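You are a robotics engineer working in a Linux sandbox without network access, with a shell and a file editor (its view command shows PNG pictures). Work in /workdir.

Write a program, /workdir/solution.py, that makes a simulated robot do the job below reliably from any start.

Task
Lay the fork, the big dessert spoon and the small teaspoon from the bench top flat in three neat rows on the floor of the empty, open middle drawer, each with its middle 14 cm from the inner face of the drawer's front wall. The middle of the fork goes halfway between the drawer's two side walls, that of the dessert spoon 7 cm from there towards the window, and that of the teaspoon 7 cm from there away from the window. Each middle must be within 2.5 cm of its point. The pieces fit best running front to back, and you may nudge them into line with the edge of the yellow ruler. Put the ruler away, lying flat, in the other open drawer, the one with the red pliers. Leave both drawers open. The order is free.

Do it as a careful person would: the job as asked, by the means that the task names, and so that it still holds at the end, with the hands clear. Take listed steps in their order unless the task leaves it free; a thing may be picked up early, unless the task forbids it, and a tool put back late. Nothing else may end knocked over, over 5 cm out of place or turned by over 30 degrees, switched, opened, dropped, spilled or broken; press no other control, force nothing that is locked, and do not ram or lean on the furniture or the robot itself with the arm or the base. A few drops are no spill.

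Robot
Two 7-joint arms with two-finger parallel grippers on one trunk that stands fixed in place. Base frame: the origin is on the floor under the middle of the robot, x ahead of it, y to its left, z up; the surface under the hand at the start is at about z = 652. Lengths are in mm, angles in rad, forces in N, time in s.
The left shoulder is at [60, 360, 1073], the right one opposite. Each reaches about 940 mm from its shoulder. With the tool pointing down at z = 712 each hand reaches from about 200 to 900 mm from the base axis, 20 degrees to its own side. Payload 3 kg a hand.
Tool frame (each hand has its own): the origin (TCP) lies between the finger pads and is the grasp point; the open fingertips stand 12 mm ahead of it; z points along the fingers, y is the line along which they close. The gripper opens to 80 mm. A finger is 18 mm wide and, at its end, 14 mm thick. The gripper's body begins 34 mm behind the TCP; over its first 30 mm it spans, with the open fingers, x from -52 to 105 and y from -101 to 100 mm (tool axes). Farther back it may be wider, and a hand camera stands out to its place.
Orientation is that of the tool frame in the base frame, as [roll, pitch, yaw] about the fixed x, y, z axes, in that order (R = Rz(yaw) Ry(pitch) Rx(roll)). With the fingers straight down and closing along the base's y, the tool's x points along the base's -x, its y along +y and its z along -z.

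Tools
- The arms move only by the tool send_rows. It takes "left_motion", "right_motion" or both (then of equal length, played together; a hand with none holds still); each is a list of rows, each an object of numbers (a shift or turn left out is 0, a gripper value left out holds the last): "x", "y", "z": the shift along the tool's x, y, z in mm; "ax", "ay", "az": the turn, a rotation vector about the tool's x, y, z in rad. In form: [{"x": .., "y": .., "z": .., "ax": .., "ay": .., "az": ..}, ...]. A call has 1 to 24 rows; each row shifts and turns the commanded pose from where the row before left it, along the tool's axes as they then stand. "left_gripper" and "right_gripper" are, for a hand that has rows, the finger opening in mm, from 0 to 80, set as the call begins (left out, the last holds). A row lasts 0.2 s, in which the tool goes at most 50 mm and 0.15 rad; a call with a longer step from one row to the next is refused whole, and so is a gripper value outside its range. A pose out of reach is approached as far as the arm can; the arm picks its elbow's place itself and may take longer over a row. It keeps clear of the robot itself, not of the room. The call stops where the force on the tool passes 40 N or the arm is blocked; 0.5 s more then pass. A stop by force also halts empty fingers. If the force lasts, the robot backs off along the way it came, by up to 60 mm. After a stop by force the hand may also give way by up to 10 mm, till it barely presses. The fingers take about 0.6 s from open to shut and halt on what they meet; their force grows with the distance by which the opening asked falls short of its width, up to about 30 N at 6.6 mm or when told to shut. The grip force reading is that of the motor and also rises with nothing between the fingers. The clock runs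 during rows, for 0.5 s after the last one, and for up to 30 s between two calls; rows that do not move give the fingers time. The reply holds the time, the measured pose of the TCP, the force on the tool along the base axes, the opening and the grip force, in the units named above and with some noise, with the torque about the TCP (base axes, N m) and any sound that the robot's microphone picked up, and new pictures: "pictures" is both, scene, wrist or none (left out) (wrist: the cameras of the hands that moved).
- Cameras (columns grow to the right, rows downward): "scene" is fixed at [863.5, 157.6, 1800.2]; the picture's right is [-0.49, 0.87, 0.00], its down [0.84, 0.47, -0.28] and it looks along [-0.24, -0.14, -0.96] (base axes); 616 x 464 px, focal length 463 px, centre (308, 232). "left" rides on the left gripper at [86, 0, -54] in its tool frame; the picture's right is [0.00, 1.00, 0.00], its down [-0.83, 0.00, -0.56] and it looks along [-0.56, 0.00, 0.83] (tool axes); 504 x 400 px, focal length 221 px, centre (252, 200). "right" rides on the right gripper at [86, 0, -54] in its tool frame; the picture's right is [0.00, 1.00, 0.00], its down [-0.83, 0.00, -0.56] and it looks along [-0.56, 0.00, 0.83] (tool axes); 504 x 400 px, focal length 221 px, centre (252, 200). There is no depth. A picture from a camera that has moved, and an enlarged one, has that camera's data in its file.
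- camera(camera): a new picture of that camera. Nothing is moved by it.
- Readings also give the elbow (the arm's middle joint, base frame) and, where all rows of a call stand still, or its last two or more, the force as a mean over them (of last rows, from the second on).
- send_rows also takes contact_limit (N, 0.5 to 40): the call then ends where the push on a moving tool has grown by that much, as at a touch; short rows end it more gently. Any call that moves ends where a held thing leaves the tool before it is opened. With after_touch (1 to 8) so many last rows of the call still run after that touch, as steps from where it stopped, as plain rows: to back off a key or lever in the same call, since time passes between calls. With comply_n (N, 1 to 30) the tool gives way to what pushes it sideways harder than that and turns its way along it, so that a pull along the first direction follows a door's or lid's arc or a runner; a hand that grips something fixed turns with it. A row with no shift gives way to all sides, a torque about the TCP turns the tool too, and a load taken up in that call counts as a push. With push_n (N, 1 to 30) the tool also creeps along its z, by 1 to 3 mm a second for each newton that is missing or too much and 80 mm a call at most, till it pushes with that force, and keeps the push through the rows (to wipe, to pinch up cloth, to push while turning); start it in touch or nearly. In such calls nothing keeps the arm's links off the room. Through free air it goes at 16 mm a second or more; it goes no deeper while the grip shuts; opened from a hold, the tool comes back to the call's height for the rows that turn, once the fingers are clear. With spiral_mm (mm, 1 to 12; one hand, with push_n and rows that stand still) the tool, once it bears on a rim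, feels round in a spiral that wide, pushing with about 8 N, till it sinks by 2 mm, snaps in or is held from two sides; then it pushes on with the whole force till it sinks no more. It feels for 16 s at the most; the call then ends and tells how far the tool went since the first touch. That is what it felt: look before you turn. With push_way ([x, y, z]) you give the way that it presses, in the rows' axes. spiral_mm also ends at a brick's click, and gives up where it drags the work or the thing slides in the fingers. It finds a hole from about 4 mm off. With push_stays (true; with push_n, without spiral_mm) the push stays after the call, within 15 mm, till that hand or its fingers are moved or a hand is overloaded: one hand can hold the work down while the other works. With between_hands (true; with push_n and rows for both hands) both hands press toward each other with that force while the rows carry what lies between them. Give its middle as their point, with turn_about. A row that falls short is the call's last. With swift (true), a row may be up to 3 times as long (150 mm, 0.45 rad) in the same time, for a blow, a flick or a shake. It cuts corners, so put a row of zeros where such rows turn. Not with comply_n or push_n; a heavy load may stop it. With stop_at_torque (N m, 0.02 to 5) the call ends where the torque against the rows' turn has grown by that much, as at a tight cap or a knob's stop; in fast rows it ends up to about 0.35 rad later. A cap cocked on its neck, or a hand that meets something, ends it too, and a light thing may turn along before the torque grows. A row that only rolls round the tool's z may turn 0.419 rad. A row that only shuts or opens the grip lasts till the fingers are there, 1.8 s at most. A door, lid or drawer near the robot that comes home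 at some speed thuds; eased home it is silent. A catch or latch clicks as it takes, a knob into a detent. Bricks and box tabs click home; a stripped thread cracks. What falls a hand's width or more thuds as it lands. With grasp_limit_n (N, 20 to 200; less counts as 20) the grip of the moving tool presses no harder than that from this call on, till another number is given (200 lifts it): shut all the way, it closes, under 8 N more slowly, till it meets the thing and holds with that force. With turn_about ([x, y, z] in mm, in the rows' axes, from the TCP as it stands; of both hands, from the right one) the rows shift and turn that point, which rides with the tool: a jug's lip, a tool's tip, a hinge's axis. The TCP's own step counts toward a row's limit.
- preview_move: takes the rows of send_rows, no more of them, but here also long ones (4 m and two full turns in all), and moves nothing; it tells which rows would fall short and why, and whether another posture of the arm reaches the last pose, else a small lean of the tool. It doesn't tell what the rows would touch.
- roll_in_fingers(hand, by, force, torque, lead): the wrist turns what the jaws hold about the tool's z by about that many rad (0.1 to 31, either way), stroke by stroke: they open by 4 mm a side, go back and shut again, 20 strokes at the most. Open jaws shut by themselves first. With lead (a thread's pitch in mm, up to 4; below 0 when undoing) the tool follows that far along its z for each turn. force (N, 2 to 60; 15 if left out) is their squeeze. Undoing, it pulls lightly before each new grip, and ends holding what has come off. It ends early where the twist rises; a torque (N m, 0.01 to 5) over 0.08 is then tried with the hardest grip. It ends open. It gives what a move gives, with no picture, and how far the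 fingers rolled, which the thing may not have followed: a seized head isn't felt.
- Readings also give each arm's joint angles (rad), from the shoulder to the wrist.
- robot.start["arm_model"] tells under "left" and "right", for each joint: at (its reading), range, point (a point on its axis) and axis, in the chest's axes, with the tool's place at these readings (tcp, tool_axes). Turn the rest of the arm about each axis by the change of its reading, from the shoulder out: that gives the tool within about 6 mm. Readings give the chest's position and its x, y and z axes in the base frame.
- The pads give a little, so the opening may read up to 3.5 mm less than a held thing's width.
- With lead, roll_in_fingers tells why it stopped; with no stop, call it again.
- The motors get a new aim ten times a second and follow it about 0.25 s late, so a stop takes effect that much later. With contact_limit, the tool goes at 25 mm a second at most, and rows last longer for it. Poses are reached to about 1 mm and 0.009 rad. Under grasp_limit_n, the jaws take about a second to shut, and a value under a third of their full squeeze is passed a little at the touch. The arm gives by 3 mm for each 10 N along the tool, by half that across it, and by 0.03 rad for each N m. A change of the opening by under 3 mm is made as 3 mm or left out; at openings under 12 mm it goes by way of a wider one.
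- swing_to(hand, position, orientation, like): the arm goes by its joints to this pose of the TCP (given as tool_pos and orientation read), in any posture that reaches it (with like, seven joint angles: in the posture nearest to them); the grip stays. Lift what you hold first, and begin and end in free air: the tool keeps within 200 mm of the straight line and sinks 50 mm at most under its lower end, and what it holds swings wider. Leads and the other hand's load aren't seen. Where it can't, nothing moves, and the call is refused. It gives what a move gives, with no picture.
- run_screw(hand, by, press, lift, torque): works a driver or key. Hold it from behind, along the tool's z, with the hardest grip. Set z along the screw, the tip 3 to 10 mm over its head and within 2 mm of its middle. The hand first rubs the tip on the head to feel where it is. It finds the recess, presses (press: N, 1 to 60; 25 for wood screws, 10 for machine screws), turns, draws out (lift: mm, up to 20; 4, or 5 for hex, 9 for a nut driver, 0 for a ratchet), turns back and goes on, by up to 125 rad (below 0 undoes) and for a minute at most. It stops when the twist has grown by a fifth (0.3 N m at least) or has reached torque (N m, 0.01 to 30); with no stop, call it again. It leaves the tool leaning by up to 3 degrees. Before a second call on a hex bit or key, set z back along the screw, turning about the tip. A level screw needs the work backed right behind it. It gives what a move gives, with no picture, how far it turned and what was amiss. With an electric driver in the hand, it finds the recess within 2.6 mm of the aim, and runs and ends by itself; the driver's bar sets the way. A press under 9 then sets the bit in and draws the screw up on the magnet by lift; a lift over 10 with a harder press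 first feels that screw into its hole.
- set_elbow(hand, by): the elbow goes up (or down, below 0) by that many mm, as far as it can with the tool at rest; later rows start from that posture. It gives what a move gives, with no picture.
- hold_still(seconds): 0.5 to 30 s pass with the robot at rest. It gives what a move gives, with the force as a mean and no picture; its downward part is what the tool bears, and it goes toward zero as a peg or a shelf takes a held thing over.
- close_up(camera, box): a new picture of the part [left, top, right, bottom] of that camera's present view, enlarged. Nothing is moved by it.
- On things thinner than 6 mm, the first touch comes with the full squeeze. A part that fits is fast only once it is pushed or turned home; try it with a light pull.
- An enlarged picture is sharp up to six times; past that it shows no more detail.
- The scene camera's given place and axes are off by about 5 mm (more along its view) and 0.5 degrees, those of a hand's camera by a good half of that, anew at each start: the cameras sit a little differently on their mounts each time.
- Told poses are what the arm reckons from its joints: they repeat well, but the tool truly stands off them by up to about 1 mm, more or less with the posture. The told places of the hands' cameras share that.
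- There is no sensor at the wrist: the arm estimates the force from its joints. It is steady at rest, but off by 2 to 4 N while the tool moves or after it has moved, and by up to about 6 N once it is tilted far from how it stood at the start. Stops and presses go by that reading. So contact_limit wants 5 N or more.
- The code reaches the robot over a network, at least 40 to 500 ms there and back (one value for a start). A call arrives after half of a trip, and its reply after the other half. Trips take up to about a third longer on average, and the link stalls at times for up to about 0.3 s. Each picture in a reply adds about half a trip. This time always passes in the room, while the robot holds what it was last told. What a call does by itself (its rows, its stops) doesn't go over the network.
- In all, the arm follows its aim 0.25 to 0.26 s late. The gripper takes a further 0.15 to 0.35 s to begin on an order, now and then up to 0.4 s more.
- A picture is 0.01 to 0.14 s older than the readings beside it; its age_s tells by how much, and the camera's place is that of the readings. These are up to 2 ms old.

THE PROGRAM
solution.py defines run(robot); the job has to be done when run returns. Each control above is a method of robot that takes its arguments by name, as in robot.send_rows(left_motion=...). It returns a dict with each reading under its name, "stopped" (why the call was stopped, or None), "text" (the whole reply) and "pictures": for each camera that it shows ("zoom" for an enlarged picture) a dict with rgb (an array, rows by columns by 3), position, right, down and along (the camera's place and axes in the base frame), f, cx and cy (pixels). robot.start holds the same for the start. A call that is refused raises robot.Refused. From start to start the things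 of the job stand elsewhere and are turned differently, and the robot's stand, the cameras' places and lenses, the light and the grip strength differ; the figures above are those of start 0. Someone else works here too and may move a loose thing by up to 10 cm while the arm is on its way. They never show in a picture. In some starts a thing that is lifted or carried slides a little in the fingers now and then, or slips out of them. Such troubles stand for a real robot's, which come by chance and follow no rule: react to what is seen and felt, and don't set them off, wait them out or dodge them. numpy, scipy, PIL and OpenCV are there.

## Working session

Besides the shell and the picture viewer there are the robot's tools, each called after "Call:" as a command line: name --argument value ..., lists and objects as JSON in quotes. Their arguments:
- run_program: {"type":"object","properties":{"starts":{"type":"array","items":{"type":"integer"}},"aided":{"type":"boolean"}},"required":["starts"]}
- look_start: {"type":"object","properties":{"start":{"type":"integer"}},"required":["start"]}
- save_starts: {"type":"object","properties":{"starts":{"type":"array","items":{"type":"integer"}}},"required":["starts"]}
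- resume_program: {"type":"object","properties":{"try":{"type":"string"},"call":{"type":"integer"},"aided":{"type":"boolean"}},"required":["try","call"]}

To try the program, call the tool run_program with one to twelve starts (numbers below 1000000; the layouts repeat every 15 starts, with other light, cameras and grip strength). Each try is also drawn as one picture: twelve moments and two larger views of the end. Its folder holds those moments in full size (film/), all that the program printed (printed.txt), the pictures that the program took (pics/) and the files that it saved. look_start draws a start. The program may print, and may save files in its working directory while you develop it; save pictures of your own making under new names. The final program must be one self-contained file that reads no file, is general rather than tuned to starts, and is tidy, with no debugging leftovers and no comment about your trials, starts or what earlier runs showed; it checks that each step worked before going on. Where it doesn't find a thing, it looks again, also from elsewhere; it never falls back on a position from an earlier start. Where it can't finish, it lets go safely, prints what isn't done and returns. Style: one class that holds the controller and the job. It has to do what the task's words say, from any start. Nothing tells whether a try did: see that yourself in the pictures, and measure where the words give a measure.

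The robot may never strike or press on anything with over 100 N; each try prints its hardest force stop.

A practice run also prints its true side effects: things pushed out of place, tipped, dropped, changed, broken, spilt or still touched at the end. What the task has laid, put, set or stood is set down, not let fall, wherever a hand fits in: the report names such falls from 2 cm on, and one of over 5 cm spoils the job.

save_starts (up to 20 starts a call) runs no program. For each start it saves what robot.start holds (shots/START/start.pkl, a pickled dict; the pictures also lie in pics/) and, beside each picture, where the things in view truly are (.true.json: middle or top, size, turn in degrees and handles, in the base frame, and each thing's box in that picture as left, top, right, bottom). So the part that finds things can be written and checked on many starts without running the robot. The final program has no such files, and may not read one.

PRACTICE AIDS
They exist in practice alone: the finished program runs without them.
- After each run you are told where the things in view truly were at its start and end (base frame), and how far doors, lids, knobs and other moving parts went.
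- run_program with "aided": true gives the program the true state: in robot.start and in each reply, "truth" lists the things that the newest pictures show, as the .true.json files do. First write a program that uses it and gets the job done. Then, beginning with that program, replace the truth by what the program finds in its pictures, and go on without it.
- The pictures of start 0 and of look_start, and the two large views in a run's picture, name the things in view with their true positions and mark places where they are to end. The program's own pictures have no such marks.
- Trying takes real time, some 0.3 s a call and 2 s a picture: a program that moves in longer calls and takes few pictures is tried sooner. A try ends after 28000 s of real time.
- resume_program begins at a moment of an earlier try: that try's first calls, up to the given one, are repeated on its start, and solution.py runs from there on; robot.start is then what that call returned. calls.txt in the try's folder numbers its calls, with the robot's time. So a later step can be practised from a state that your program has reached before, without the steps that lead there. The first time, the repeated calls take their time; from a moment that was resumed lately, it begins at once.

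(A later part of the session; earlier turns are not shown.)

Call:
run_program --starts '[802,803,804,805,806,807,808,809,810,811,812,813]'

```text
start 802: the program ran to its end; ended at 206 s after 101 calls; force stops 0; side effects: none; picture: runs/058_start802/film.png
truly, at the start (base frame, mm): fork middle [766.0, 174.0, 811.0], turned -10.0 degrees; silverware drawer inside top [540.0, 200.0, 652.0], turned -90.0 degrees; dessert spoon middle [780.0, 300.0, 809.0], turned 15.0 degrees; teaspoon middle [734.0, 68.0, 807.0], turned -20.0 degrees; ruler middle [764.0, -230.0, 801.0], turned -53.0 degrees; tool drawer inside top [540.0, -265.0, 652.0], turned -90.0 degrees; silverware drawer middle [525.0, 200.0, 674.0], slid to 330.0 (shut 0.0, open 330.0); tool drawer middle [525.0, -265.0, 674.0], slid to 330.0 (shut 0.0, open 330.0); wall lamp switch middle [520.0, -605.0, 1125.0], turned to 25.0 degrees (shut -25.0, open 25.0); pliers middle [437.0, -172.0, 660.0], turned -86.0 degrees; punch lever middle [925.0, -460.0, 1048.0], turned to -0.0 degrees (shut 0.0, open 80.0); small letter stamp middle [965.0, 303.0, 803.0], turned -96.0 degrees; finished cuff bracelet middle [952.0, 500.0, 803.0], turned -10.0 degrees
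truly, at the end (base frame, mm): fork middle [526.0, 200.0, 663.0], turned 0.0 degrees; silverware drawer inside top [540.0, 200.0, 652.0], turned -90.0 degrees; dessert spoon middle [523.0, 270.0, 661.0], turned 0.0 degrees; teaspoon middle [524.0, 130.0, 659.0], turned 0.0 degrees; ruler middle [519.0, -262.0, 653.0], turned 90.0 degrees; tool drawer inside top [540.0, -265.0, 652.0], turned -90.0 degrees; wall lamp switch middle [520.0, -605.0, 1125.0], turned to 25.0 degrees (shut -25.0, open 25.0); tool drawer middle [525.0, -265.0, 674.0], slid to 330.0 (shut 0.0, open 330.0); silverware drawer middle [525.0, 200.0, 674.0], slid to 330.0 (shut 0.0, open 330.0); pliers middle [437.0, -172.0, 660.0], turned -86.0 degrees; punch pin middle [900.0, -460.0, 873.0], slid to 0.0 (shut 0.0, open 16.0); punch lever middle [925.0, -460.0, 1048.0], turned to -0.0 degrees (shut 0.0, open 80.0)
truly, parts that move: silverware drawer slides from 0 (shut) to 330 (open) mm: 330 at the start, 330 to 330 on the way, 330 at the end; tool drawer slides from 0 (shut) to 330 (open) mm: 330 at the start, 330 to 330 on the way, 330 at the end; wall lamp switch turns from -25 (shut) to 25 (open) degrees: 25 at the start, 25 to 25 on the way, 25 at the end; punch lever turns from 0 (shut) to 80 (open) degrees: -0 at the start, -0 to -0 on the way, -0 at the end; punch pin slides from 0 (shut) to 16 (open) mm: 0 at the start, 0 to 0 on the way, 0 at the end

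start 803: the program ran to its end; ended at 205 s after 100 calls; force stops 0; side effects: none; picture: runs/058_start803/film.png
truly, at the start (base frame, mm): fork middle [716.0, 184.0, 811.0], turned -10.0 degrees; silverware drawer inside top [490.0, 200.0, 652.0], turned -90.0 degrees; dessert spoon middle [713.0, 315.0, 809.0], turned 15.0 degrees; teaspoon middle [697.0, 93.0, 807.0], turned -20.0 degrees; ruler middle [704.0, -140.0, 801.0], turned -113.0 degrees; tool drawer inside top [490.0, -265.0, 652.0], turned -90.0 degrees; silverware drawer middle [475.0, 200.0, 674.0], slid to 330.0 (shut 0.0, open 330.0); small letter stamp middle [915.0, 303.0, 803.0], turned -96.0 degrees; small letter stamp middle [920.0, 271.0, 803.0], turned -82.0 degrees; heart stamp middle [945.0, 243.0, 803.0], turned -87.0 degrees; finished cuff bracelet middle [902.0, 501.0, 803.0], turned -10.0 degrees; pliers middle [387.0, -171.0, 660.0], turned -86.0 degrees
truly, at the end (base frame, mm): fork middle [472.0, 197.0, 663.0], turned 0.0 degrees; silverware drawer inside top [490.0, 200.0, 652.0], turned -90.0 degrees; dessert spoon middle [474.0, 266.0, 661.0], turned 0.0 degrees; teaspoon middle [473.0, 127.0, 659.0], turned 0.0 degrees; ruler middle [472.0, -260.0, 653.0], turned -90.0 degrees; tool drawer inside top [490.0, -265.0, 652.0], turned -90.0 degrees; tool drawer middle [475.0, -265.0, 674.0], slid to 330.0 (shut 0.0, open 330.0); silverware drawer middle [475.0, 200.0, 674.0], slid to 330.0 (shut 0.0, open 330.0); pliers middle [387.0, -171.0, 660.0], turned -86.0 degrees; punch pin middle [850.0, -460.0, 873.0], slid to 0.0 (shut 0.0, open 16.0); punch lever middle [875.0, -460.0, 1048.0], turned to -0.0 degrees (shut 0.0, open 80.0)
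truly, parts that move: silverware drawer slides from 0 (shut) to 330 (open) mm: 330 at the start, 330 to 330 on the way, 330 at the end; tool drawer slides from 0 (shut) to 330 (open) mm: 330 at the start, 330 to 330 on the way, 330 at the end; stock drawer slides from 0 (shut) to 330 (open) mm: 0 at the start, 0 to 0 on the way, 0 at the end; punch pin slides from 0 (shut) to 16 (open) mm: 0 at the start, 0 to 0 on the way, 0 at the end; punch lever turns from 0 (shut) to 80 (open) degrees: -0 at the start, -0 to -0 on the way, -0 at the end

start 804: the program ran to its end; ended at 184 s after 107 calls; force stops 0; side effects: none; picture: runs/058_start804/film.png
truly, at the start (base frame, mm): fork middle [738.0, 140.0, 811.0], turned -10.0 degrees; silverware drawer inside top [490.0, 150.0, 652.0], turned -90.0 degrees; dessert spoon middle [759.0, 263.0, 809.0], turned 15.0 degrees; teaspoon middle [699.0, 26.0, 807.0], turned -20.0 degrees; ruler middle [705.0, -179.0, 801.0], turned -60.0 degrees; tool drawer inside top [490.0, -315.0, 652.0], turned -90.0 degrees; punch lever middle [875.0, -510.0, 1048.0], turned to -0.0 degrees (shut 0.0, open 80.0); finished cuff bracelet middle [902.0, 450.0, 803.0], turned -10.0 degrees; small letter stamp middle [915.0, 253.0, 803.0], turned -96.0 degrees; tool drawer middle [475.0, -315.0, 674.0], slid to 330.0 (shut 0.0, open 330.0); blue masking tape roll middle [994.0, -192.0, 816.0], turned -90.0 degrees; steel dish middle [989.0, -201.0, 814.0], turned -90.0 degrees
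truly, at the end (base frame, mm): fork middle [475.0, 147.0, 663.0], turned 0.0 degrees; silverware drawer inside top [490.0, 150.0, 652.0], turned -90.0 degrees; dessert spoon middle [474.0, 217.0, 661.0], turned 0.0 degrees; teaspoon middle [475.0, 76.0, 659.0], turned 0.0 degrees; ruler middle [471.0, -316.0, 653.0], turned 90.0 degrees; tool drawer inside top [490.0, -315.0, 652.0], turned -90.0 degrees; tool drawer middle [475.0, -315.0, 674.0], slid to 330.0 (shut 0.0, open 330.0); silverware drawer middle [475.0, 150.0, 674.0], slid to 330.0 (shut 0.0, open 330.0); pliers middle [387.0, -222.0, 660.0], turned -86.0 degrees; punch pin middle [850.0, -510.0, 873.0], slid to 0.0 (shut 0.0, open 16.0); punch lever middle [875.0, -510.0, 1048.0], turned to -0.0 degrees (shut 0.0, open 80.0)
truly, parts that move: punch lever turns from 0 (shut) to 80 (open) degrees: -0 at the start, -0 to -0 on the way, -0 at the end; tool drawer slides from 0 (shut) to 330 (open) mm: 330 at the start, 330 to 330 on the way, 330 at the end; punch pin slides from 0 (shut) to 16 (open) mm: 0 at the start, 0 to 0 on the way, 0 at the end; silverware drawer slides from 0 (shut) to 330 (open) mm: 330 at the start, 330 to 330 on the way, 330 at the end; silver blank length turns from 0 (shut) to 75 (open) degrees: 0 at the start, 0 to 0 on the way, 0 at the end; silver blank length turns from 0 (shut) to 75 (open) degrees: 0 at the start, 0 to 0 on the way, 0 at the end; silver blank length turns from 0 (shut) to 75 (open) degrees: 0 at the start, 0 to 0 on the way, 0 at the end; silver blank length turns from 0 (shut) to 75 (open) degrees: 0 at the start, 0 to 0 on the way, 0 at the end

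start 805: the program ran to its end; ended at 175 s after 96 calls; force stops 0; side effects: none; picture: runs/058_start805/film.png
truly, at the start (base frame, mm): fork middle [780.0, 130.0, 811.0], turned -10.0 degrees; silverware drawer inside top [540.0, 150.0, 652.0], turned -90.0 degrees; dessert spoon middle [798.0, 246.0, 809.0], turned 15.0 degrees; teaspoon middle [753.0, 7.0, 807.0], turned -20.0 degrees; ruler middle [755.0, -148.0, 801.0], turned 151.0 degrees; tool drawer inside top [540.0, -315.0, 652.0], turned -90.0 degrees; tool drawer middle [525.0, -315.0, 674.0], slid to 330.0 (shut 0.0, open 330.0); silverware drawer middle [525.0, 150.0, 674.0], slid to 330.0 (shut 0.0, open 330.0); pliers middle [437.0, -222.0, 660.0], turned -86.0 degrees
truly, at the end (base frame, mm): fork middle [524.0, 146.0, 663.0], turned 0.0 degrees; silverware drawer inside top [540.0, 150.0, 652.0], turned -90.0 degrees; dessert spoon middle [522.0, 217.0, 661.0], turned -1.0 degrees; teaspoon middle [521.0, 77.0, 659.0], turned 0.0 degrees; ruler middle [520.0, -315.0, 653.0], turned -90.0 degrees; tool drawer inside top [540.0, -315.0, 652.0], turned -90.0 degrees; tool drawer middle [525.0, -315.0, 674.0], slid to 330.0 (shut 0.0, open 330.0); silverware drawer middle [525.0, 150.0, 674.0], slid to 330.0 (shut 0.0, open 330.0); pliers middle [437.0, -222.0, 660.0], turned -86.0 degrees; punch pin middle [900.0, -510.0, 873.0], slid to 0.0 (shut 0.0, open 16.0); punch lever middle [925.0, -510.0, 1048.0], turned to -0.0 degrees (shut 0.0, open 80.0)
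truly, parts that move: tool drawer slides from 0 (shut) to 330 (open) mm: 330 at the start, 330 to 330 on the way, 330 at the end; silverware drawer slides from 0 (shut) to 330 (open) mm: 330 at the start, 330 to 330 on the way, 330 at the end; silver blank length turns from 0 (shut) to 75 (open) degrees: 0 at the start, 0 to 0 on the way, 0 at the end; silver blank length turns from 0 (shut) to 75 (open) degrees: 0 at the start, 0 to 0 on the way, 0 at the end; silver blank length turns from 0 (shut) to 75 (open) degrees: 0 at the start, 0 to 0 on the way, 0 at the end; silver blank length turns from 0 (shut) to 75 (open) degrees: 0 at the start, 0 to 0 on the way, 0 at the end; punch pin slides from 0 (shut) to 16 (open) mm: 0 at the start, 0 to 0 on the way, 0 at the end; punch lever turns from 0 (shut) to 80 (open) degrees: -0 at the start, -0 to -0 on the way, -0 at the end

start 806: the program ran to its end; ended at 175 s after 95 calls; force stops 0; side effects: none; picture: runs/058_start806/film.png
truly, at the start (base frame, mm): fork middle [781.0, 214.0, 811.0], turned -10.0 degrees; silverware drawer inside top [540.0, 200.0, 652.0], turned -90.0 degrees; dessert spoon middle [799.0, 300.0, 809.0], turned 15.0 degrees; teaspoon middle [796.0, 95.0, 807.0], turned -20.0 degrees; ruler middle [774.0, -236.0, 801.0], turned 103.0 degrees; tool drawer inside top [540.0, -265.0, 652.0], turned -90.0 degrees; tool drawer middle [525.0, -265.0, 674.0], slid to 330.0 (shut 0.0, open 330.0); pliers middle [437.0, -172.0, 660.0], turned -86.0 degrees; silverware drawer middle [525.0, 200.0, 674.0], slid to 330.0 (shut 0.0, open 330.0); small letter stamp middle [965.0, 303.0, 803.0], turned -96.0 degrees; small letter stamp middle [970.0, 271.0, 803.0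], turned -82.0 degrees
truly, at the end (base frame, mm): fork middle [527.0, 198.0, 663.0], turned 0.0 degrees; silverware drawer inside top [540.0, 200.0, 652.0], turned -90.0 degrees; dessert spoon middle [525.0, 267.0, 661.0], turned -1.0 degrees; teaspoon middle [523.0, 128.0, 659.0], turned 0.0 degrees; ruler middle [520.0, -268.0, 653.0], turned 90.0 degrees; tool drawer inside top [540.0, -265.0, 652.0], turned -90.0 degrees; tool drawer middle [525.0, -265.0, 674.0], slid to 330.0 (shut 0.0, open 330.0); silverware drawer middle [525.0, 200.0, 674.0], slid to 330.0 (shut 0.0, open 330.0); pliers middle [437.0, -172.0, 660.0], turned -86.0 degrees; punch pin middle [900.0, -460.0, 873.0], slid to 0.0 (shut 0.0, open 16.0); punch lever middle [925.0, -460.0, 1048.0], turned to -0.0 degrees (shut 0.0, open 80.0)
truly, parts that move: tool drawer slides from 0 (shut) to 330 (open) mm: 330 at the start, 330 to 330 on the way, 330 at the end; silverware drawer slides from 0 (shut) to 330 (open) mm: 330 at the start, 330 to 330 on the way, 330 at the end; punch lever turns from 0 (shut) to 80 (open) degrees: -0 at the start, -0 to -0 on the way, -0 at the end; silver blank length turns from 0 (shut) to 75 (open) degrees: 0 at the start, 0 to 0 on the way, 0 at the end; silver blank length turns from 0 (shut) to 75 (open) degrees: 0 at the start, 0 to 0 on the way, 0 at the end; silver blank length turns from 0 (shut) to 75 (open) degrees: 0 at the start, 0 to 0 on the way, 0 at the end; silver blank length turns from 0 (shut) to 75 (open) degrees: 0 at the start, 0 to 0 on the way, 0 at the end; silver blank length turns from 0 (shut) to 75 (open) degrees: 0 at the start, 0 to 0 on the way, 0 at the end

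start 807: the program ran to its end; ended at 182 s after 105 calls; force stops 0; side effects: none; picture: runs/058_start807/film.png
truly, at the start (base frame, mm): fork middle [779.0, 212.0, 811.0], turned -10.0 degrees; silverware drawer inside top [540.0, 250.0, 652.0], turned -90.0 degrees; dessert spoon middle [802.0, 338.0, 809.0], turned 15.0 degrees; teaspoon middle [796.0, 125.0, 807.0], turned -20.0 degrees; ruler middle [761.0, -106.0, 801.0], turned 65.0 degrees; tool drawer inside top [540.0, -215.0, 652.0], turned -90.0 degrees; tool drawer middle [525.0, -215.0, 674.0], slid to 330.0 (shut 0.0, open 330.0); silverware drawer middle [525.0, 250.0, 674.0], slid to 330.0 (shut 0.0, open 330.0); pliers middle [437.0, -122.0, 660.0], turned -86.0 degrees
truly, at the end (base frame, mm): fork middle [525.0, 249.0, 663.0], turned 0.0 degrees; silverware drawer inside top [540.0, 250.0, 652.0], turned -90.0 degrees; dessert spoon middle [522.0, 319.0, 661.0], turned -1.0 degrees; teaspoon middle [522.0, 180.0, 659.0], turned 0.0 degrees; ruler middle [519.0, -212.0, 653.0], turned 90.0 degrees; tool drawer inside top [540.0, -215.0, 652.0], turned -90.0 degrees; tool drawer middle [525.0, -215.0, 674.0], slid to 330.0 (shut 0.0, open 330.0); silverware drawer middle [525.0, 250.0, 674.0], slid to 330.0 (shut 0.0, open 330.0); pliers middle [437.0, -122.0, 660.0], turned -86.0 degrees; punch pin middle [900.0, -410.0, 873.0], slid to 0.0 (shut 0.0, open 16.0)
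truly, parts that move: tool drawer slides from 0 (shut) to 330 (open) mm: 330 at the start, 330 to 330 on the way, 330 at the end; silverware drawer slides from 0 (shut) to 330 (open) mm: 330 at the start, 330 to 330 on the way, 330 at the end; silver blank length turns from 0 (shut) to 75 (open) degrees: 0 at the start, 0 to 0 on the way, 0 at the end; silver blank length turns from 0 (shut) to 75 (open) degrees: 0 at the start, 0 to 0 on the way, 0 at the end; silver blank length turns from 0 (shut) to 75 (open) degrees: 0 at the start, 0 to 0 on the way, 0 at the end; silver blank length turns from 0 (shut) to 75 (open) degrees: 0 at the start, 0 to 0 on the way, 0 at the end; punch pin slides from 0 (shut) to 16 (open) mm: 0 at the start, 0 to 0 on the way, 0 at the end; punch lever turns from 0 (shut) to 80 (open) degrees: -0 at the start, -0 to -0 on the way, -0 at the end

start 808: the program ran to its end; ended at 180 s after 100 calls; force stops 0; side effects: none; picture: runs/058_start808/film.png
truly, at the start (base frame, mm): fork middle [787.0, 251.0, 811.0], turned -10.0 degrees; silverware drawer inside top [540.0, 250.0, 652.0], turned -90.0 degrees; dessert spoon middle [787.0, 368.0, 809.0], turned 15.0 degrees; teaspoon middle [786.0, 158.0, 807.0], turned -20.0 degrees; ruler middle [812.0, -158.0, 801.0], turned 137.0 degrees; tool drawer inside top [540.0, -215.0, 652.0], turned -90.0 degrees; silverware drawer middle [525.0, 250.0, 674.0], slid to 330.0 (shut 0.0, open 330.0); tool drawer middle [525.0, -215.0, 674.0], slid to 330.0 (shut 0.0, open 330.0); pliers middle [437.0, -122.0, 660.0], turned -86.0 degrees
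truly, at the end (base frame, mm): fork middle [526.0, 249.0, 663.0], turned 0.0 degrees; silverware drawer inside top [540.0, 250.0, 652.0], turned -90.0 degrees; dessert spoon middle [521.0, 320.0, 661.0], turned 1.0 degrees; teaspoon middle [524.0, 180.0, 659.0], turned 0.0 degrees; ruler middle [520.0, -217.0, 653.0], turned 90.0 degrees; tool drawer inside top [540.0, -215.0, 652.0], turned -90.0 degrees; tool drawer middle [525.0, -215.0, 674.0], slid to 330.0 (shut 0.0, open 330.0); silverware drawer middle [525.0, 250.0, 674.0], slid to 330.0 (shut 0.0, open 330.0); pliers middle [437.0, -122.0, 660.0], turned -86.0 degrees; punch pin middle [900.0, -410.0, 873.0], slid to 0.0 (shut 0.0, open 16.0); punch lever middle [925.0, -410.0, 1048.0], turned to -0.0 degrees (shut 0.0, open 80.0)
truly, parts that move: silverware drawer slides from 0 (shut) to 330 (open) mm: 330 at the start, 330 to 330 on the way, 330 at the end; tool drawer slides from 0 (shut) to 330 (open) mm: 330 at the start, 330 to 330 on the way, 330 at the end; punch lever turns from 0 (shut) to 80 (open) degrees: -0 at the start, -0 to -0 on the way, -0 at the end; silver blank length turns from 0 (shut) to 75 (open) degrees: 0 at the start, 0 to 0 on the way, 0 at the end; silver blank length turns from 0 (shut) to 75 (open) degrees: 0 at the start, 0 to 0 on the way, 0 at the end; silver blank length turns from 0 (shut) to 75 (open) degrees: 0 at the start, 0 to 0 on the way, 0 at the end; silver blank length turns from 0 (shut) to 75 (open) degrees: 0 at the start, 0 to 0 on the way, 0 at the end; punch pin slides from 0 (shut) to 16 (open) mm: 0 at the start, 0 to 0 on the way, 0 at the end

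start 809: the program ran to its end; ended at 173 s after 95 calls; force stops 0; side effects: none; picture: runs/058_start809/film.png
truly, at the start (base frame, mm): fork middle [718.0, 143.0, 811.0], turned -10.0 degrees; silverware drawer inside top [490.0, 150.0, 652.0], turned -90.0 degrees; dessert spoon middle [757.0, 245.0, 809.0], turned 15.0 degrees; teaspoon middle [706.0, 10.0, 807.0], turned -20.0 degrees; ruler middle [659.0, -239.0, 801.0], turned 95.0 degrees; tool drawer inside top [490.0, -315.0, 652.0], turned -90.0 degrees; silverware drawer middle [475.0, 150.0, 674.0], slid to 330.0 (shut 0.0, open 330.0); tool drawer middle [475.0, -315.0, 674.0], slid to 330.0 (shut 0.0, open 330.0)
truly, at the end (base frame, mm): fork middle [476.0, 145.0, 663.0], turned -1.0 degrees; silverware drawer inside top [490.0, 150.0, 652.0], turned -90.0 degrees; dessert spoon middle [474.0, 215.0, 661.0], turned 0.0 degrees; teaspoon middle [473.0, 75.0, 659.0], turned 0.0 degrees; ruler middle [471.0, -309.0, 653.0], turned -91.0 degrees; tool drawer inside top [490.0, -315.0, 652.0], turned -90.0 degrees; tool drawer middle [475.0, -315.0, 674.0], slid to 330.0 (shut 0.0, open 330.0); silverware drawer middle [475.0, 150.0, 674.0], slid to 330.0 (shut 0.0, open 330.0); pliers middle [387.0, -222.0, 660.0], turned -86.0 degrees; punch pin middle [850.0, -510.0, 873.0], slid to 0.0 (shut 0.0, open 16.0); punch lever middle [875.0, -510.0, 1048.0], turned to -0.0 degrees (shut 0.0, open 80.0)
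truly, parts that move: silverware drawer slides from 0 (shut) to 330 (open) mm: 330 at the start, 330 to 330 on the way, 330 at the end; tool drawer slides from 0 (shut) to 330 (open) mm: 330 at the start, 330 to 330 on the way, 330 at the end; punch lever turns from 0 (shut) to 80 (open) degrees: -0 at the start, -0 to -0 on the way, -0 at the end; punch pin slides from 0 (shut) to 16 (open) mm: 0 at the start, 0 to 0 on the way, 0 at the end; stock drawer slides from 0 (shut) to 330 (open) mm: 0 at the start, 0 to 0 on the way, 0 at the end

start 810: the program ran to its end; ended at 182 s after 100 calls; force stops 0; side effects: none; picture: runs/058_start810/film.png
truly, at the start (base frame, mm): fork middle [774.0, 236.0, 811.0], turned -10.0 degrees; silverware drawer inside top [540.0, 250.0, 652.0], turned -90.0 degrees; dessert spoon middle [800.0, 347.0, 809.0], turned 15.0 degrees; teaspoon middle [792.0, 143.0, 807.0], turned -20.0 degrees; ruler middle [806.0, -168.0, 801.0], turned -104.0 degrees; tool drawer inside top [540.0, -215.0, 652.0], turned -90.0 degrees; pliers middle [437.0, -121.0, 660.0], turned -86.0 degrees; silverware drawer middle [525.0, 250.0, 674.0], slid to 330.0 (shut 0.0, open 330.0)
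truly, at the end (base frame, mm): fork middle [526.0, 247.0, 663.0], turned 0.0 degrees; silverware drawer inside top [540.0, 250.0, 652.0], turned -90.0 degrees; dessert spoon middle [522.0, 316.0, 661.0], turned 0.0 degrees; teaspoon middle [523.0, 178.0, 659.0], turned 0.0 degrees; ruler middle [521.0, -216.0, 653.0], turned -90.0 degrees; tool drawer inside top [540.0, -215.0, 652.0], turned -90.0 degrees; tool drawer middle [525.0, -215.0, 674.0], slid to 330.0 (shut 0.0, open 330.0); silverware drawer middle [525.0, 250.0, 674.0], slid to 330.0 (shut 0.0, open 330.0); pliers middle [437.0, -121.0, 660.0], turned -86.0 degrees; punch pin middle [900.0, -410.0, 873.0], slid to 0.0 (shut 0.0, open 16.0); punch lever middle [925.0, -410.0, 1048.0], turned to -0.0 degrees (shut 0.0, open 80.0)
truly, parts that move: silverware drawer slides from 0 (shut) to 330 (open) mm: 330 at the start, 330 to 330 on the way, 330 at the end; tool drawer slides from 0 (shut) to 330 (open) mm: 330 at the start, 330 to 330 on the way, 330 at the end; silver blank length turns from 0 (shut) to 75 (open) degrees: 0 at the start, 0 to 0 on the way, 0 at the end; silver blank length turns from 0 (shut) to 75 (open) degrees: 0 at the start, 0 to 0 on the way, 0 at the end; silver blank length turns from 0 (shut) to 75 (open) degrees: 0 at the start, 0 to 0 on the way, 0 at the end; silver blank length turns from 0 (shut) to 75 (open) degrees: 0 at the start, 0 to 0 on the way, 0 at the end; silver blank length turns from 0 (shut) to 75 (open) degrees: 0 at the start, 0 to 0 on the way, 0 at the end; silver blank length turns from 0 (shut) to 75 (open) degrees: 0 at the start, 0 to 0 on the way, 0 at the end

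start 811: the program ran to its end; ended at 176 s after 105 calls; force stops 0; side effects: none; picture: runs/058_start811/film.png
truly, at the start (base frame, mm): fork middle [783.0, 161.0, 811.0], turned -10.0 degrees; silverware drawer inside top [540.0, 200.0, 652.0], turned -90.0 degrees; dessert spoon middle [800.0, 280.0, 809.0], turned 15.0 degrees; teaspoon middle [790.0, 60.0, 807.0], turned -20.0 degrees; ruler middle [798.0, -165.0, 801.0], turned -130.0 degrees; tool drawer inside top [540.0, -265.0, 652.0], turned -90.0 degrees; silverware drawer middle [525.0, 200.0, 674.0], slid to 330.0 (shut 0.0, open 330.0); punch lever middle [925.0, -460.0, 1048.0], turned to -0.0 degrees (shut 0.0, open 80.0); tool drawer middle [525.0, -265.0, 674.0], slid to 330.0 (shut 0.0, open 330.0); small letter stamp middle [965.0, 303.0, 803.0], turned -96.0 degrees; small letter stamp middle [970.0, 271.0, 803.0], turned -82.0 degrees; finished cuff bracelet middle [952.0, 500.0, 803.0], turned -10.0 degrees
truly, at the end (base frame, mm): fork middle [526.0, 196.0, 663.0], turned 0.0 degrees; silverware drawer inside top [540.0, 200.0, 652.0], turned -90.0 degrees; dessert spoon middle [523.0, 265.0, 661.0], turned 0.0 degrees; teaspoon middle [523.0, 126.0, 659.0], turned -2.0 degrees; ruler middle [520.0, -260.0, 653.0], turned -90.0 degrees; tool drawer inside top [540.0, -265.0, 652.0], turned -90.0 degrees; tool drawer middle [525.0, -265.0, 674.0], slid to 330.0 (shut 0.0, open 330.0); silverware drawer middle [525.0, 200.0, 674.0], slid to 330.0 (shut 0.0, open 330.0); pliers middle [437.0, -172.0, 660.0], turned -86.0 degrees; punch pin middle [900.0, -460.0, 873.0], slid to 0.0 (shut 0.0, open 16.0); punch lever middle [925.0, -460.0, 1048.0],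 turned to -0.0 degrees (shut 0.0, open 80.0)
truly, parts that move: silverware drawer slides from 0 (shut) to 330 (open) mm: 330 at the start, 330 to 330 on the way, 330 at the end; punch lever turns from 0 (shut) to 80 (open) degrees: -0 at the start, -0 to -0 on the way, -0 at the end; tool drawer slides from 0 (shut) to 330 (open) mm: 330 at the start, 330 to 330 on the way, 330 at the end; silver blank length turns from 0 (shut) to 75 (open) degrees: 0 at the start, 0 to 0 on the way, 0 at the end; punch pin slides from 0 (shut) to 16 (open) mm: 0 at the start, 0 to 0 on the way, 0 at the end

start 812: the program ran to its end; ended at 186 s after 105 calls; force stops 0; side effects: none; picture: runs/058_start812/film.png
truly, at the start (base frame, mm): fork middle [780.0, 180.0, 811.0], turned -10.0 degrees; silverware drawer inside top [540.0, 200.0, 652.0], turned -90.0 degrees; dessert spoon middle [799.0, 270.0, 809.0], turned 15.0 degrees; teaspoon middle [780.0, 70.0, 807.0], turned -20.0 degrees; ruler middle [756.0, -223.0, 801.0], turned 74.0 degrees; tool drawer inside top [540.0, -265.0, 652.0], turned -90.0 degrees; tool drawer middle [525.0, -265.0, 674.0], slid to 330.0 (shut 0.0, open 330.0); pliers middle [437.0, -172.0, 660.0], turned -86.0 degrees; silverware drawer middle [525.0, 200.0, 674.0], slid to 330.0 (shut 0.0, open 330.0)
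truly, at the end (base frame, mm): fork middle [525.0, 195.0, 663.0], turned 0.0 degrees; silverware drawer inside top [540.0, 200.0, 652.0], turned -90.0 degrees; dessert spoon middle [527.0, 266.0, 661.0], turned -1.0 degrees; teaspoon middle [526.0, 124.0, 659.0], turned -2.0 degrees; ruler middle [523.0, -264.0, 653.0], turned -89.0 degrees; tool drawer inside top [540.0, -265.0, 652.0], turned -90.0 degrees; tool drawer middle [525.0, -265.0, 674.0], slid to 330.0 (shut 0.0, open 330.0); silverware drawer middle [525.0, 200.0, 674.0], slid to 330.0 (shut 0.0, open 330.0); pliers middle [437.0, -172.0, 660.0], turned -86.0 degrees; punch pin middle [900.0, -460.0, 873.0], slid to 0.0 (shut 0.0, open 16.0)
truly, parts that move: tool drawer slides from 0 (shut) to 330 (open) mm: 330 at the start, 330 to 330 on the way, 330 at the end; silverware drawer slides from 0 (shut) to 330 (open) mm: 330 at the start, 330 to 330 on the way, 330 at the end; silver blank length turns from 0 (shut) to 75 (open) degrees: 0 at the start, 0 to 0 on the way, 0 at the end; silver blank length turns from 0 (shut) to 75 (open) degrees: 0 at the start, 0 to 0 on the way, 0 at the end; silver blank length turns from 0 (shut) to 75 (open) degrees: 0 at the start, 0 to 0 on the way, 0 at the end; silver blank length turns from 0 (shut) to 75 (open) degrees: 0 at the start, 0 to 0 on the way, 0 at the end; silver blank length turns from 0 (shut) to 75 (open) degrees: 0 at the start, 0 to 0 on the way, 0 at the end; silver blank length turns from 0 (shut) to 75 (open) degrees: 0 at the start, 0 to 0 on the way, 0 at the end

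start 813: the program ran to its end; ended at 198 s after 111 calls; force stops 0; side effects: none; picture: runs/058_start813/film.png
truly, at the start (base frame, mm): fork middle [776.0, 142.0, 811.0], turned -10.0 degrees; silverware drawer inside top [540.0, 150.0, 652.0], turned -90.0 degrees; dessert spoon middle [763.0, 270.0, 809.0], turned 15.0 degrees; teaspoon middle [737.0, 56.0, 807.0], turned -20.0 degrees; ruler middle [774.0, -385.0, 801.0], turned -68.0 degrees; tool drawer inside top [540.0, -315.0, 652.0], turned -90.0 degrees; tool drawer middle [525.0, -315.0, 674.0], slid to 330.0 (shut 0.0, open 330.0); pliers middle [437.0, -221.0, 660.0], turned -86.0 degrees; silverware drawer middle [525.0, 150.0, 674.0], slid to 330.0 (shut 0.0, open 330.0); punch lever middle [925.0, -510.0, 1048.0], turned to -0.0 degrees (shut 0.0, open 80.0)
truly, at the end (base frame, mm): fork middle [525.0, 146.0, 663.0], turned 0.0 degrees; silverware drawer inside top [540.0, 150.0, 652.0], turned -90.0 degrees; dessert spoon middle [521.0, 217.0, 661.0], turned 0.0 degrees; teaspoon middle [524.0, 77.0, 659.0], turned 0.0 degrees; ruler middle [521.0, -313.0, 653.0], turned 91.0 degrees; tool drawer inside top [540.0, -315.0, 652.0], turned -90.0 degrees; tool drawer middle [525.0, -315.0, 674.0], slid to 330.0 (shut 0.0, open 330.0); silverware drawer middle [525.0, 150.0, 674.0], slid to 330.0 (shut 0.0, open 330.0); pliers middle [437.0, -221.0, 660.0], turned -86.0 degrees; punch pin middle [900.0, -510.0, 873.0], slid to 0.0 (shut 0.0, open 16.0); punch lever middle [925.0, -510.0, 1048.0], turned to -0.0 degrees (shut 0.0, open 80.0)
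truly, parts that move: tool drawer slides from 0 (shut) to 330 (open) mm: 330 at the start, 330 to 330 on the way, 330 at the end; silverware drawer slides from 0 (shut) to 330 (open) mm: 330 at the start, 330 to 330 on the way, 330 at the end; punch lever turns from 0 (shut) to 80 (open) degrees: -0 at the start, -0 to -0 on the way, -0 at the end; stock drawer slides from 0 (shut) to 330 (open) mm: 0 at the start, 0 to 0 on the way, 0 at the end; punch pin slides from 0 (shut) to 16 (open) mm: 0 at the start, 0 to 0 on the way, 0 at the end
```

```bash
cd /workdir && cp solution.py dev/solution_final.py && cmp solution.py runs/058_start813/solution.py && echo "file = tested file"; cat runs/058_*/printed.txt | wc -c; for d in runs/058_*; do echo -n "${d#runs/058_}: "; awk '{ if ($4=="send_rows") n++; else { printf "%d ", n; n=0 } } END {print n}' $d/calls.txt; done
```

```text
file = tested file
0
start802: 1 1 1 1 2 1 14 1 2 1 13 1 13 2 1 10 1 13 2 1
start803: 1 1 1 1 2 1 13 1 13 1 13 2 1 2 1 10 1 13 2 1
start804: 1 1 1 1 2 1 13 1 13 1 9 1 13 2 1 10 1 13 2 1
start805: 1 1 1 1 2 1 14 1 13 1 13 2 1 10 1 13 2 1
start806: 1 1 1 1 2 1 13 1 13 1 13 2 1 10 1 13 2 1
start807: 1 1 1 1 2 1 13 1 13 1 13 2 1 2 1 2 1 10 1 13 2 1
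start808: 1 1 1 1 2 1 13 1 13 1 13 2 1 2 1 10 1 13 2 1
start809: 1 1 1 1 2 1 13 1 13 1 13 2 1 10 1 13 2 1
start810: 1 1 1 1 2 1 13 1 13 1 13 2 1 2 1 10 1 13 2 1
start811: 1 1 1 1 2 1 2 1 13 1 13 1 2 1 13 2 1 10 1 13 2 1
start812: 1 1 1 1 2 1 13 1 13 1 2 1 13 2 1 2 1 10 1 13 2 1
start813: 1 1 1 1 2 1 13 1 2 1 13 1 8 1 13 2 1 10 1 13 2 1
```

View /workdir/runs/058_start813/film.png

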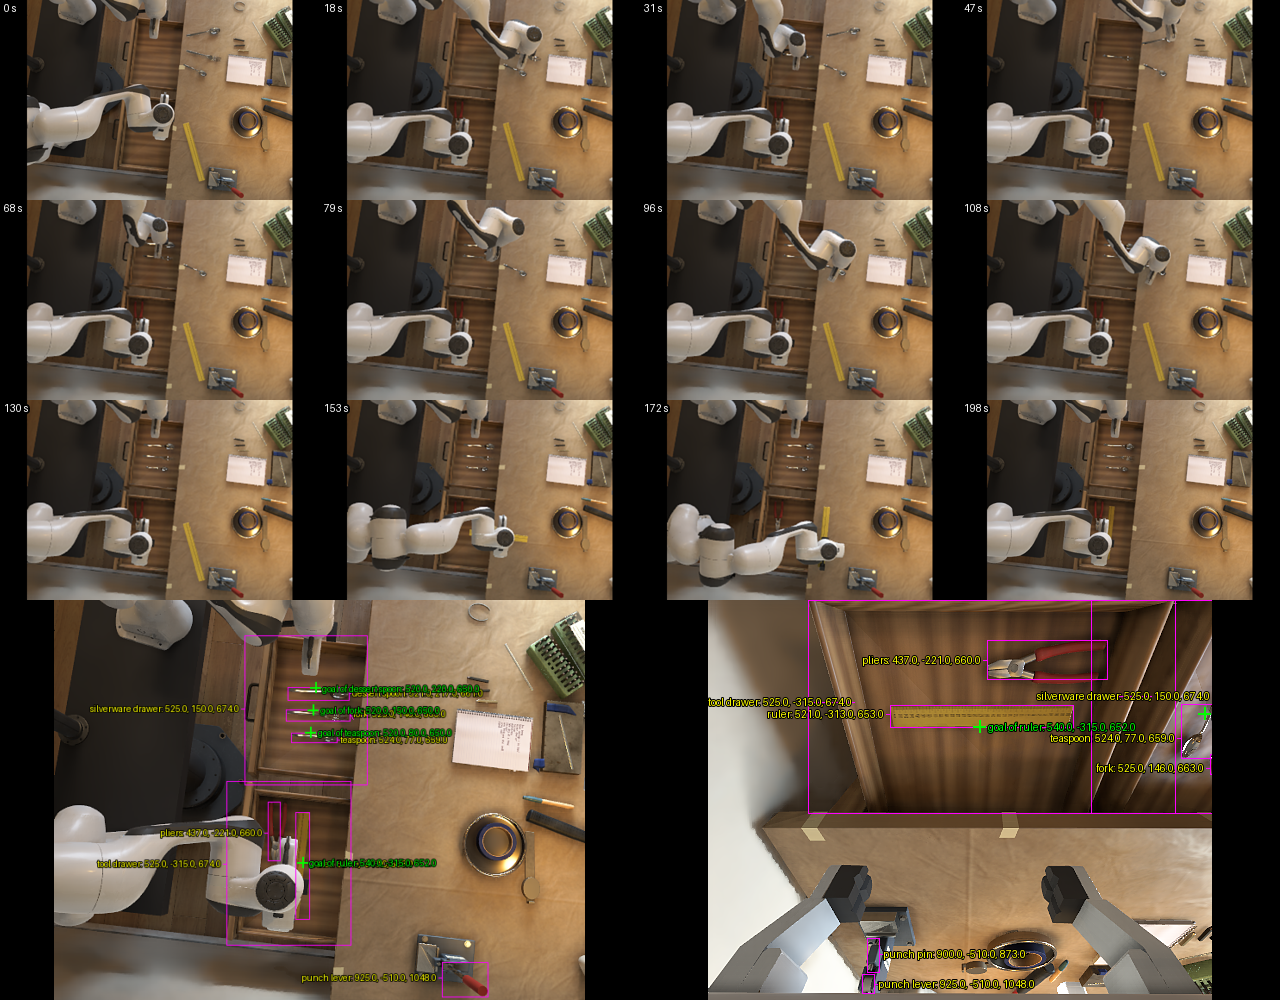

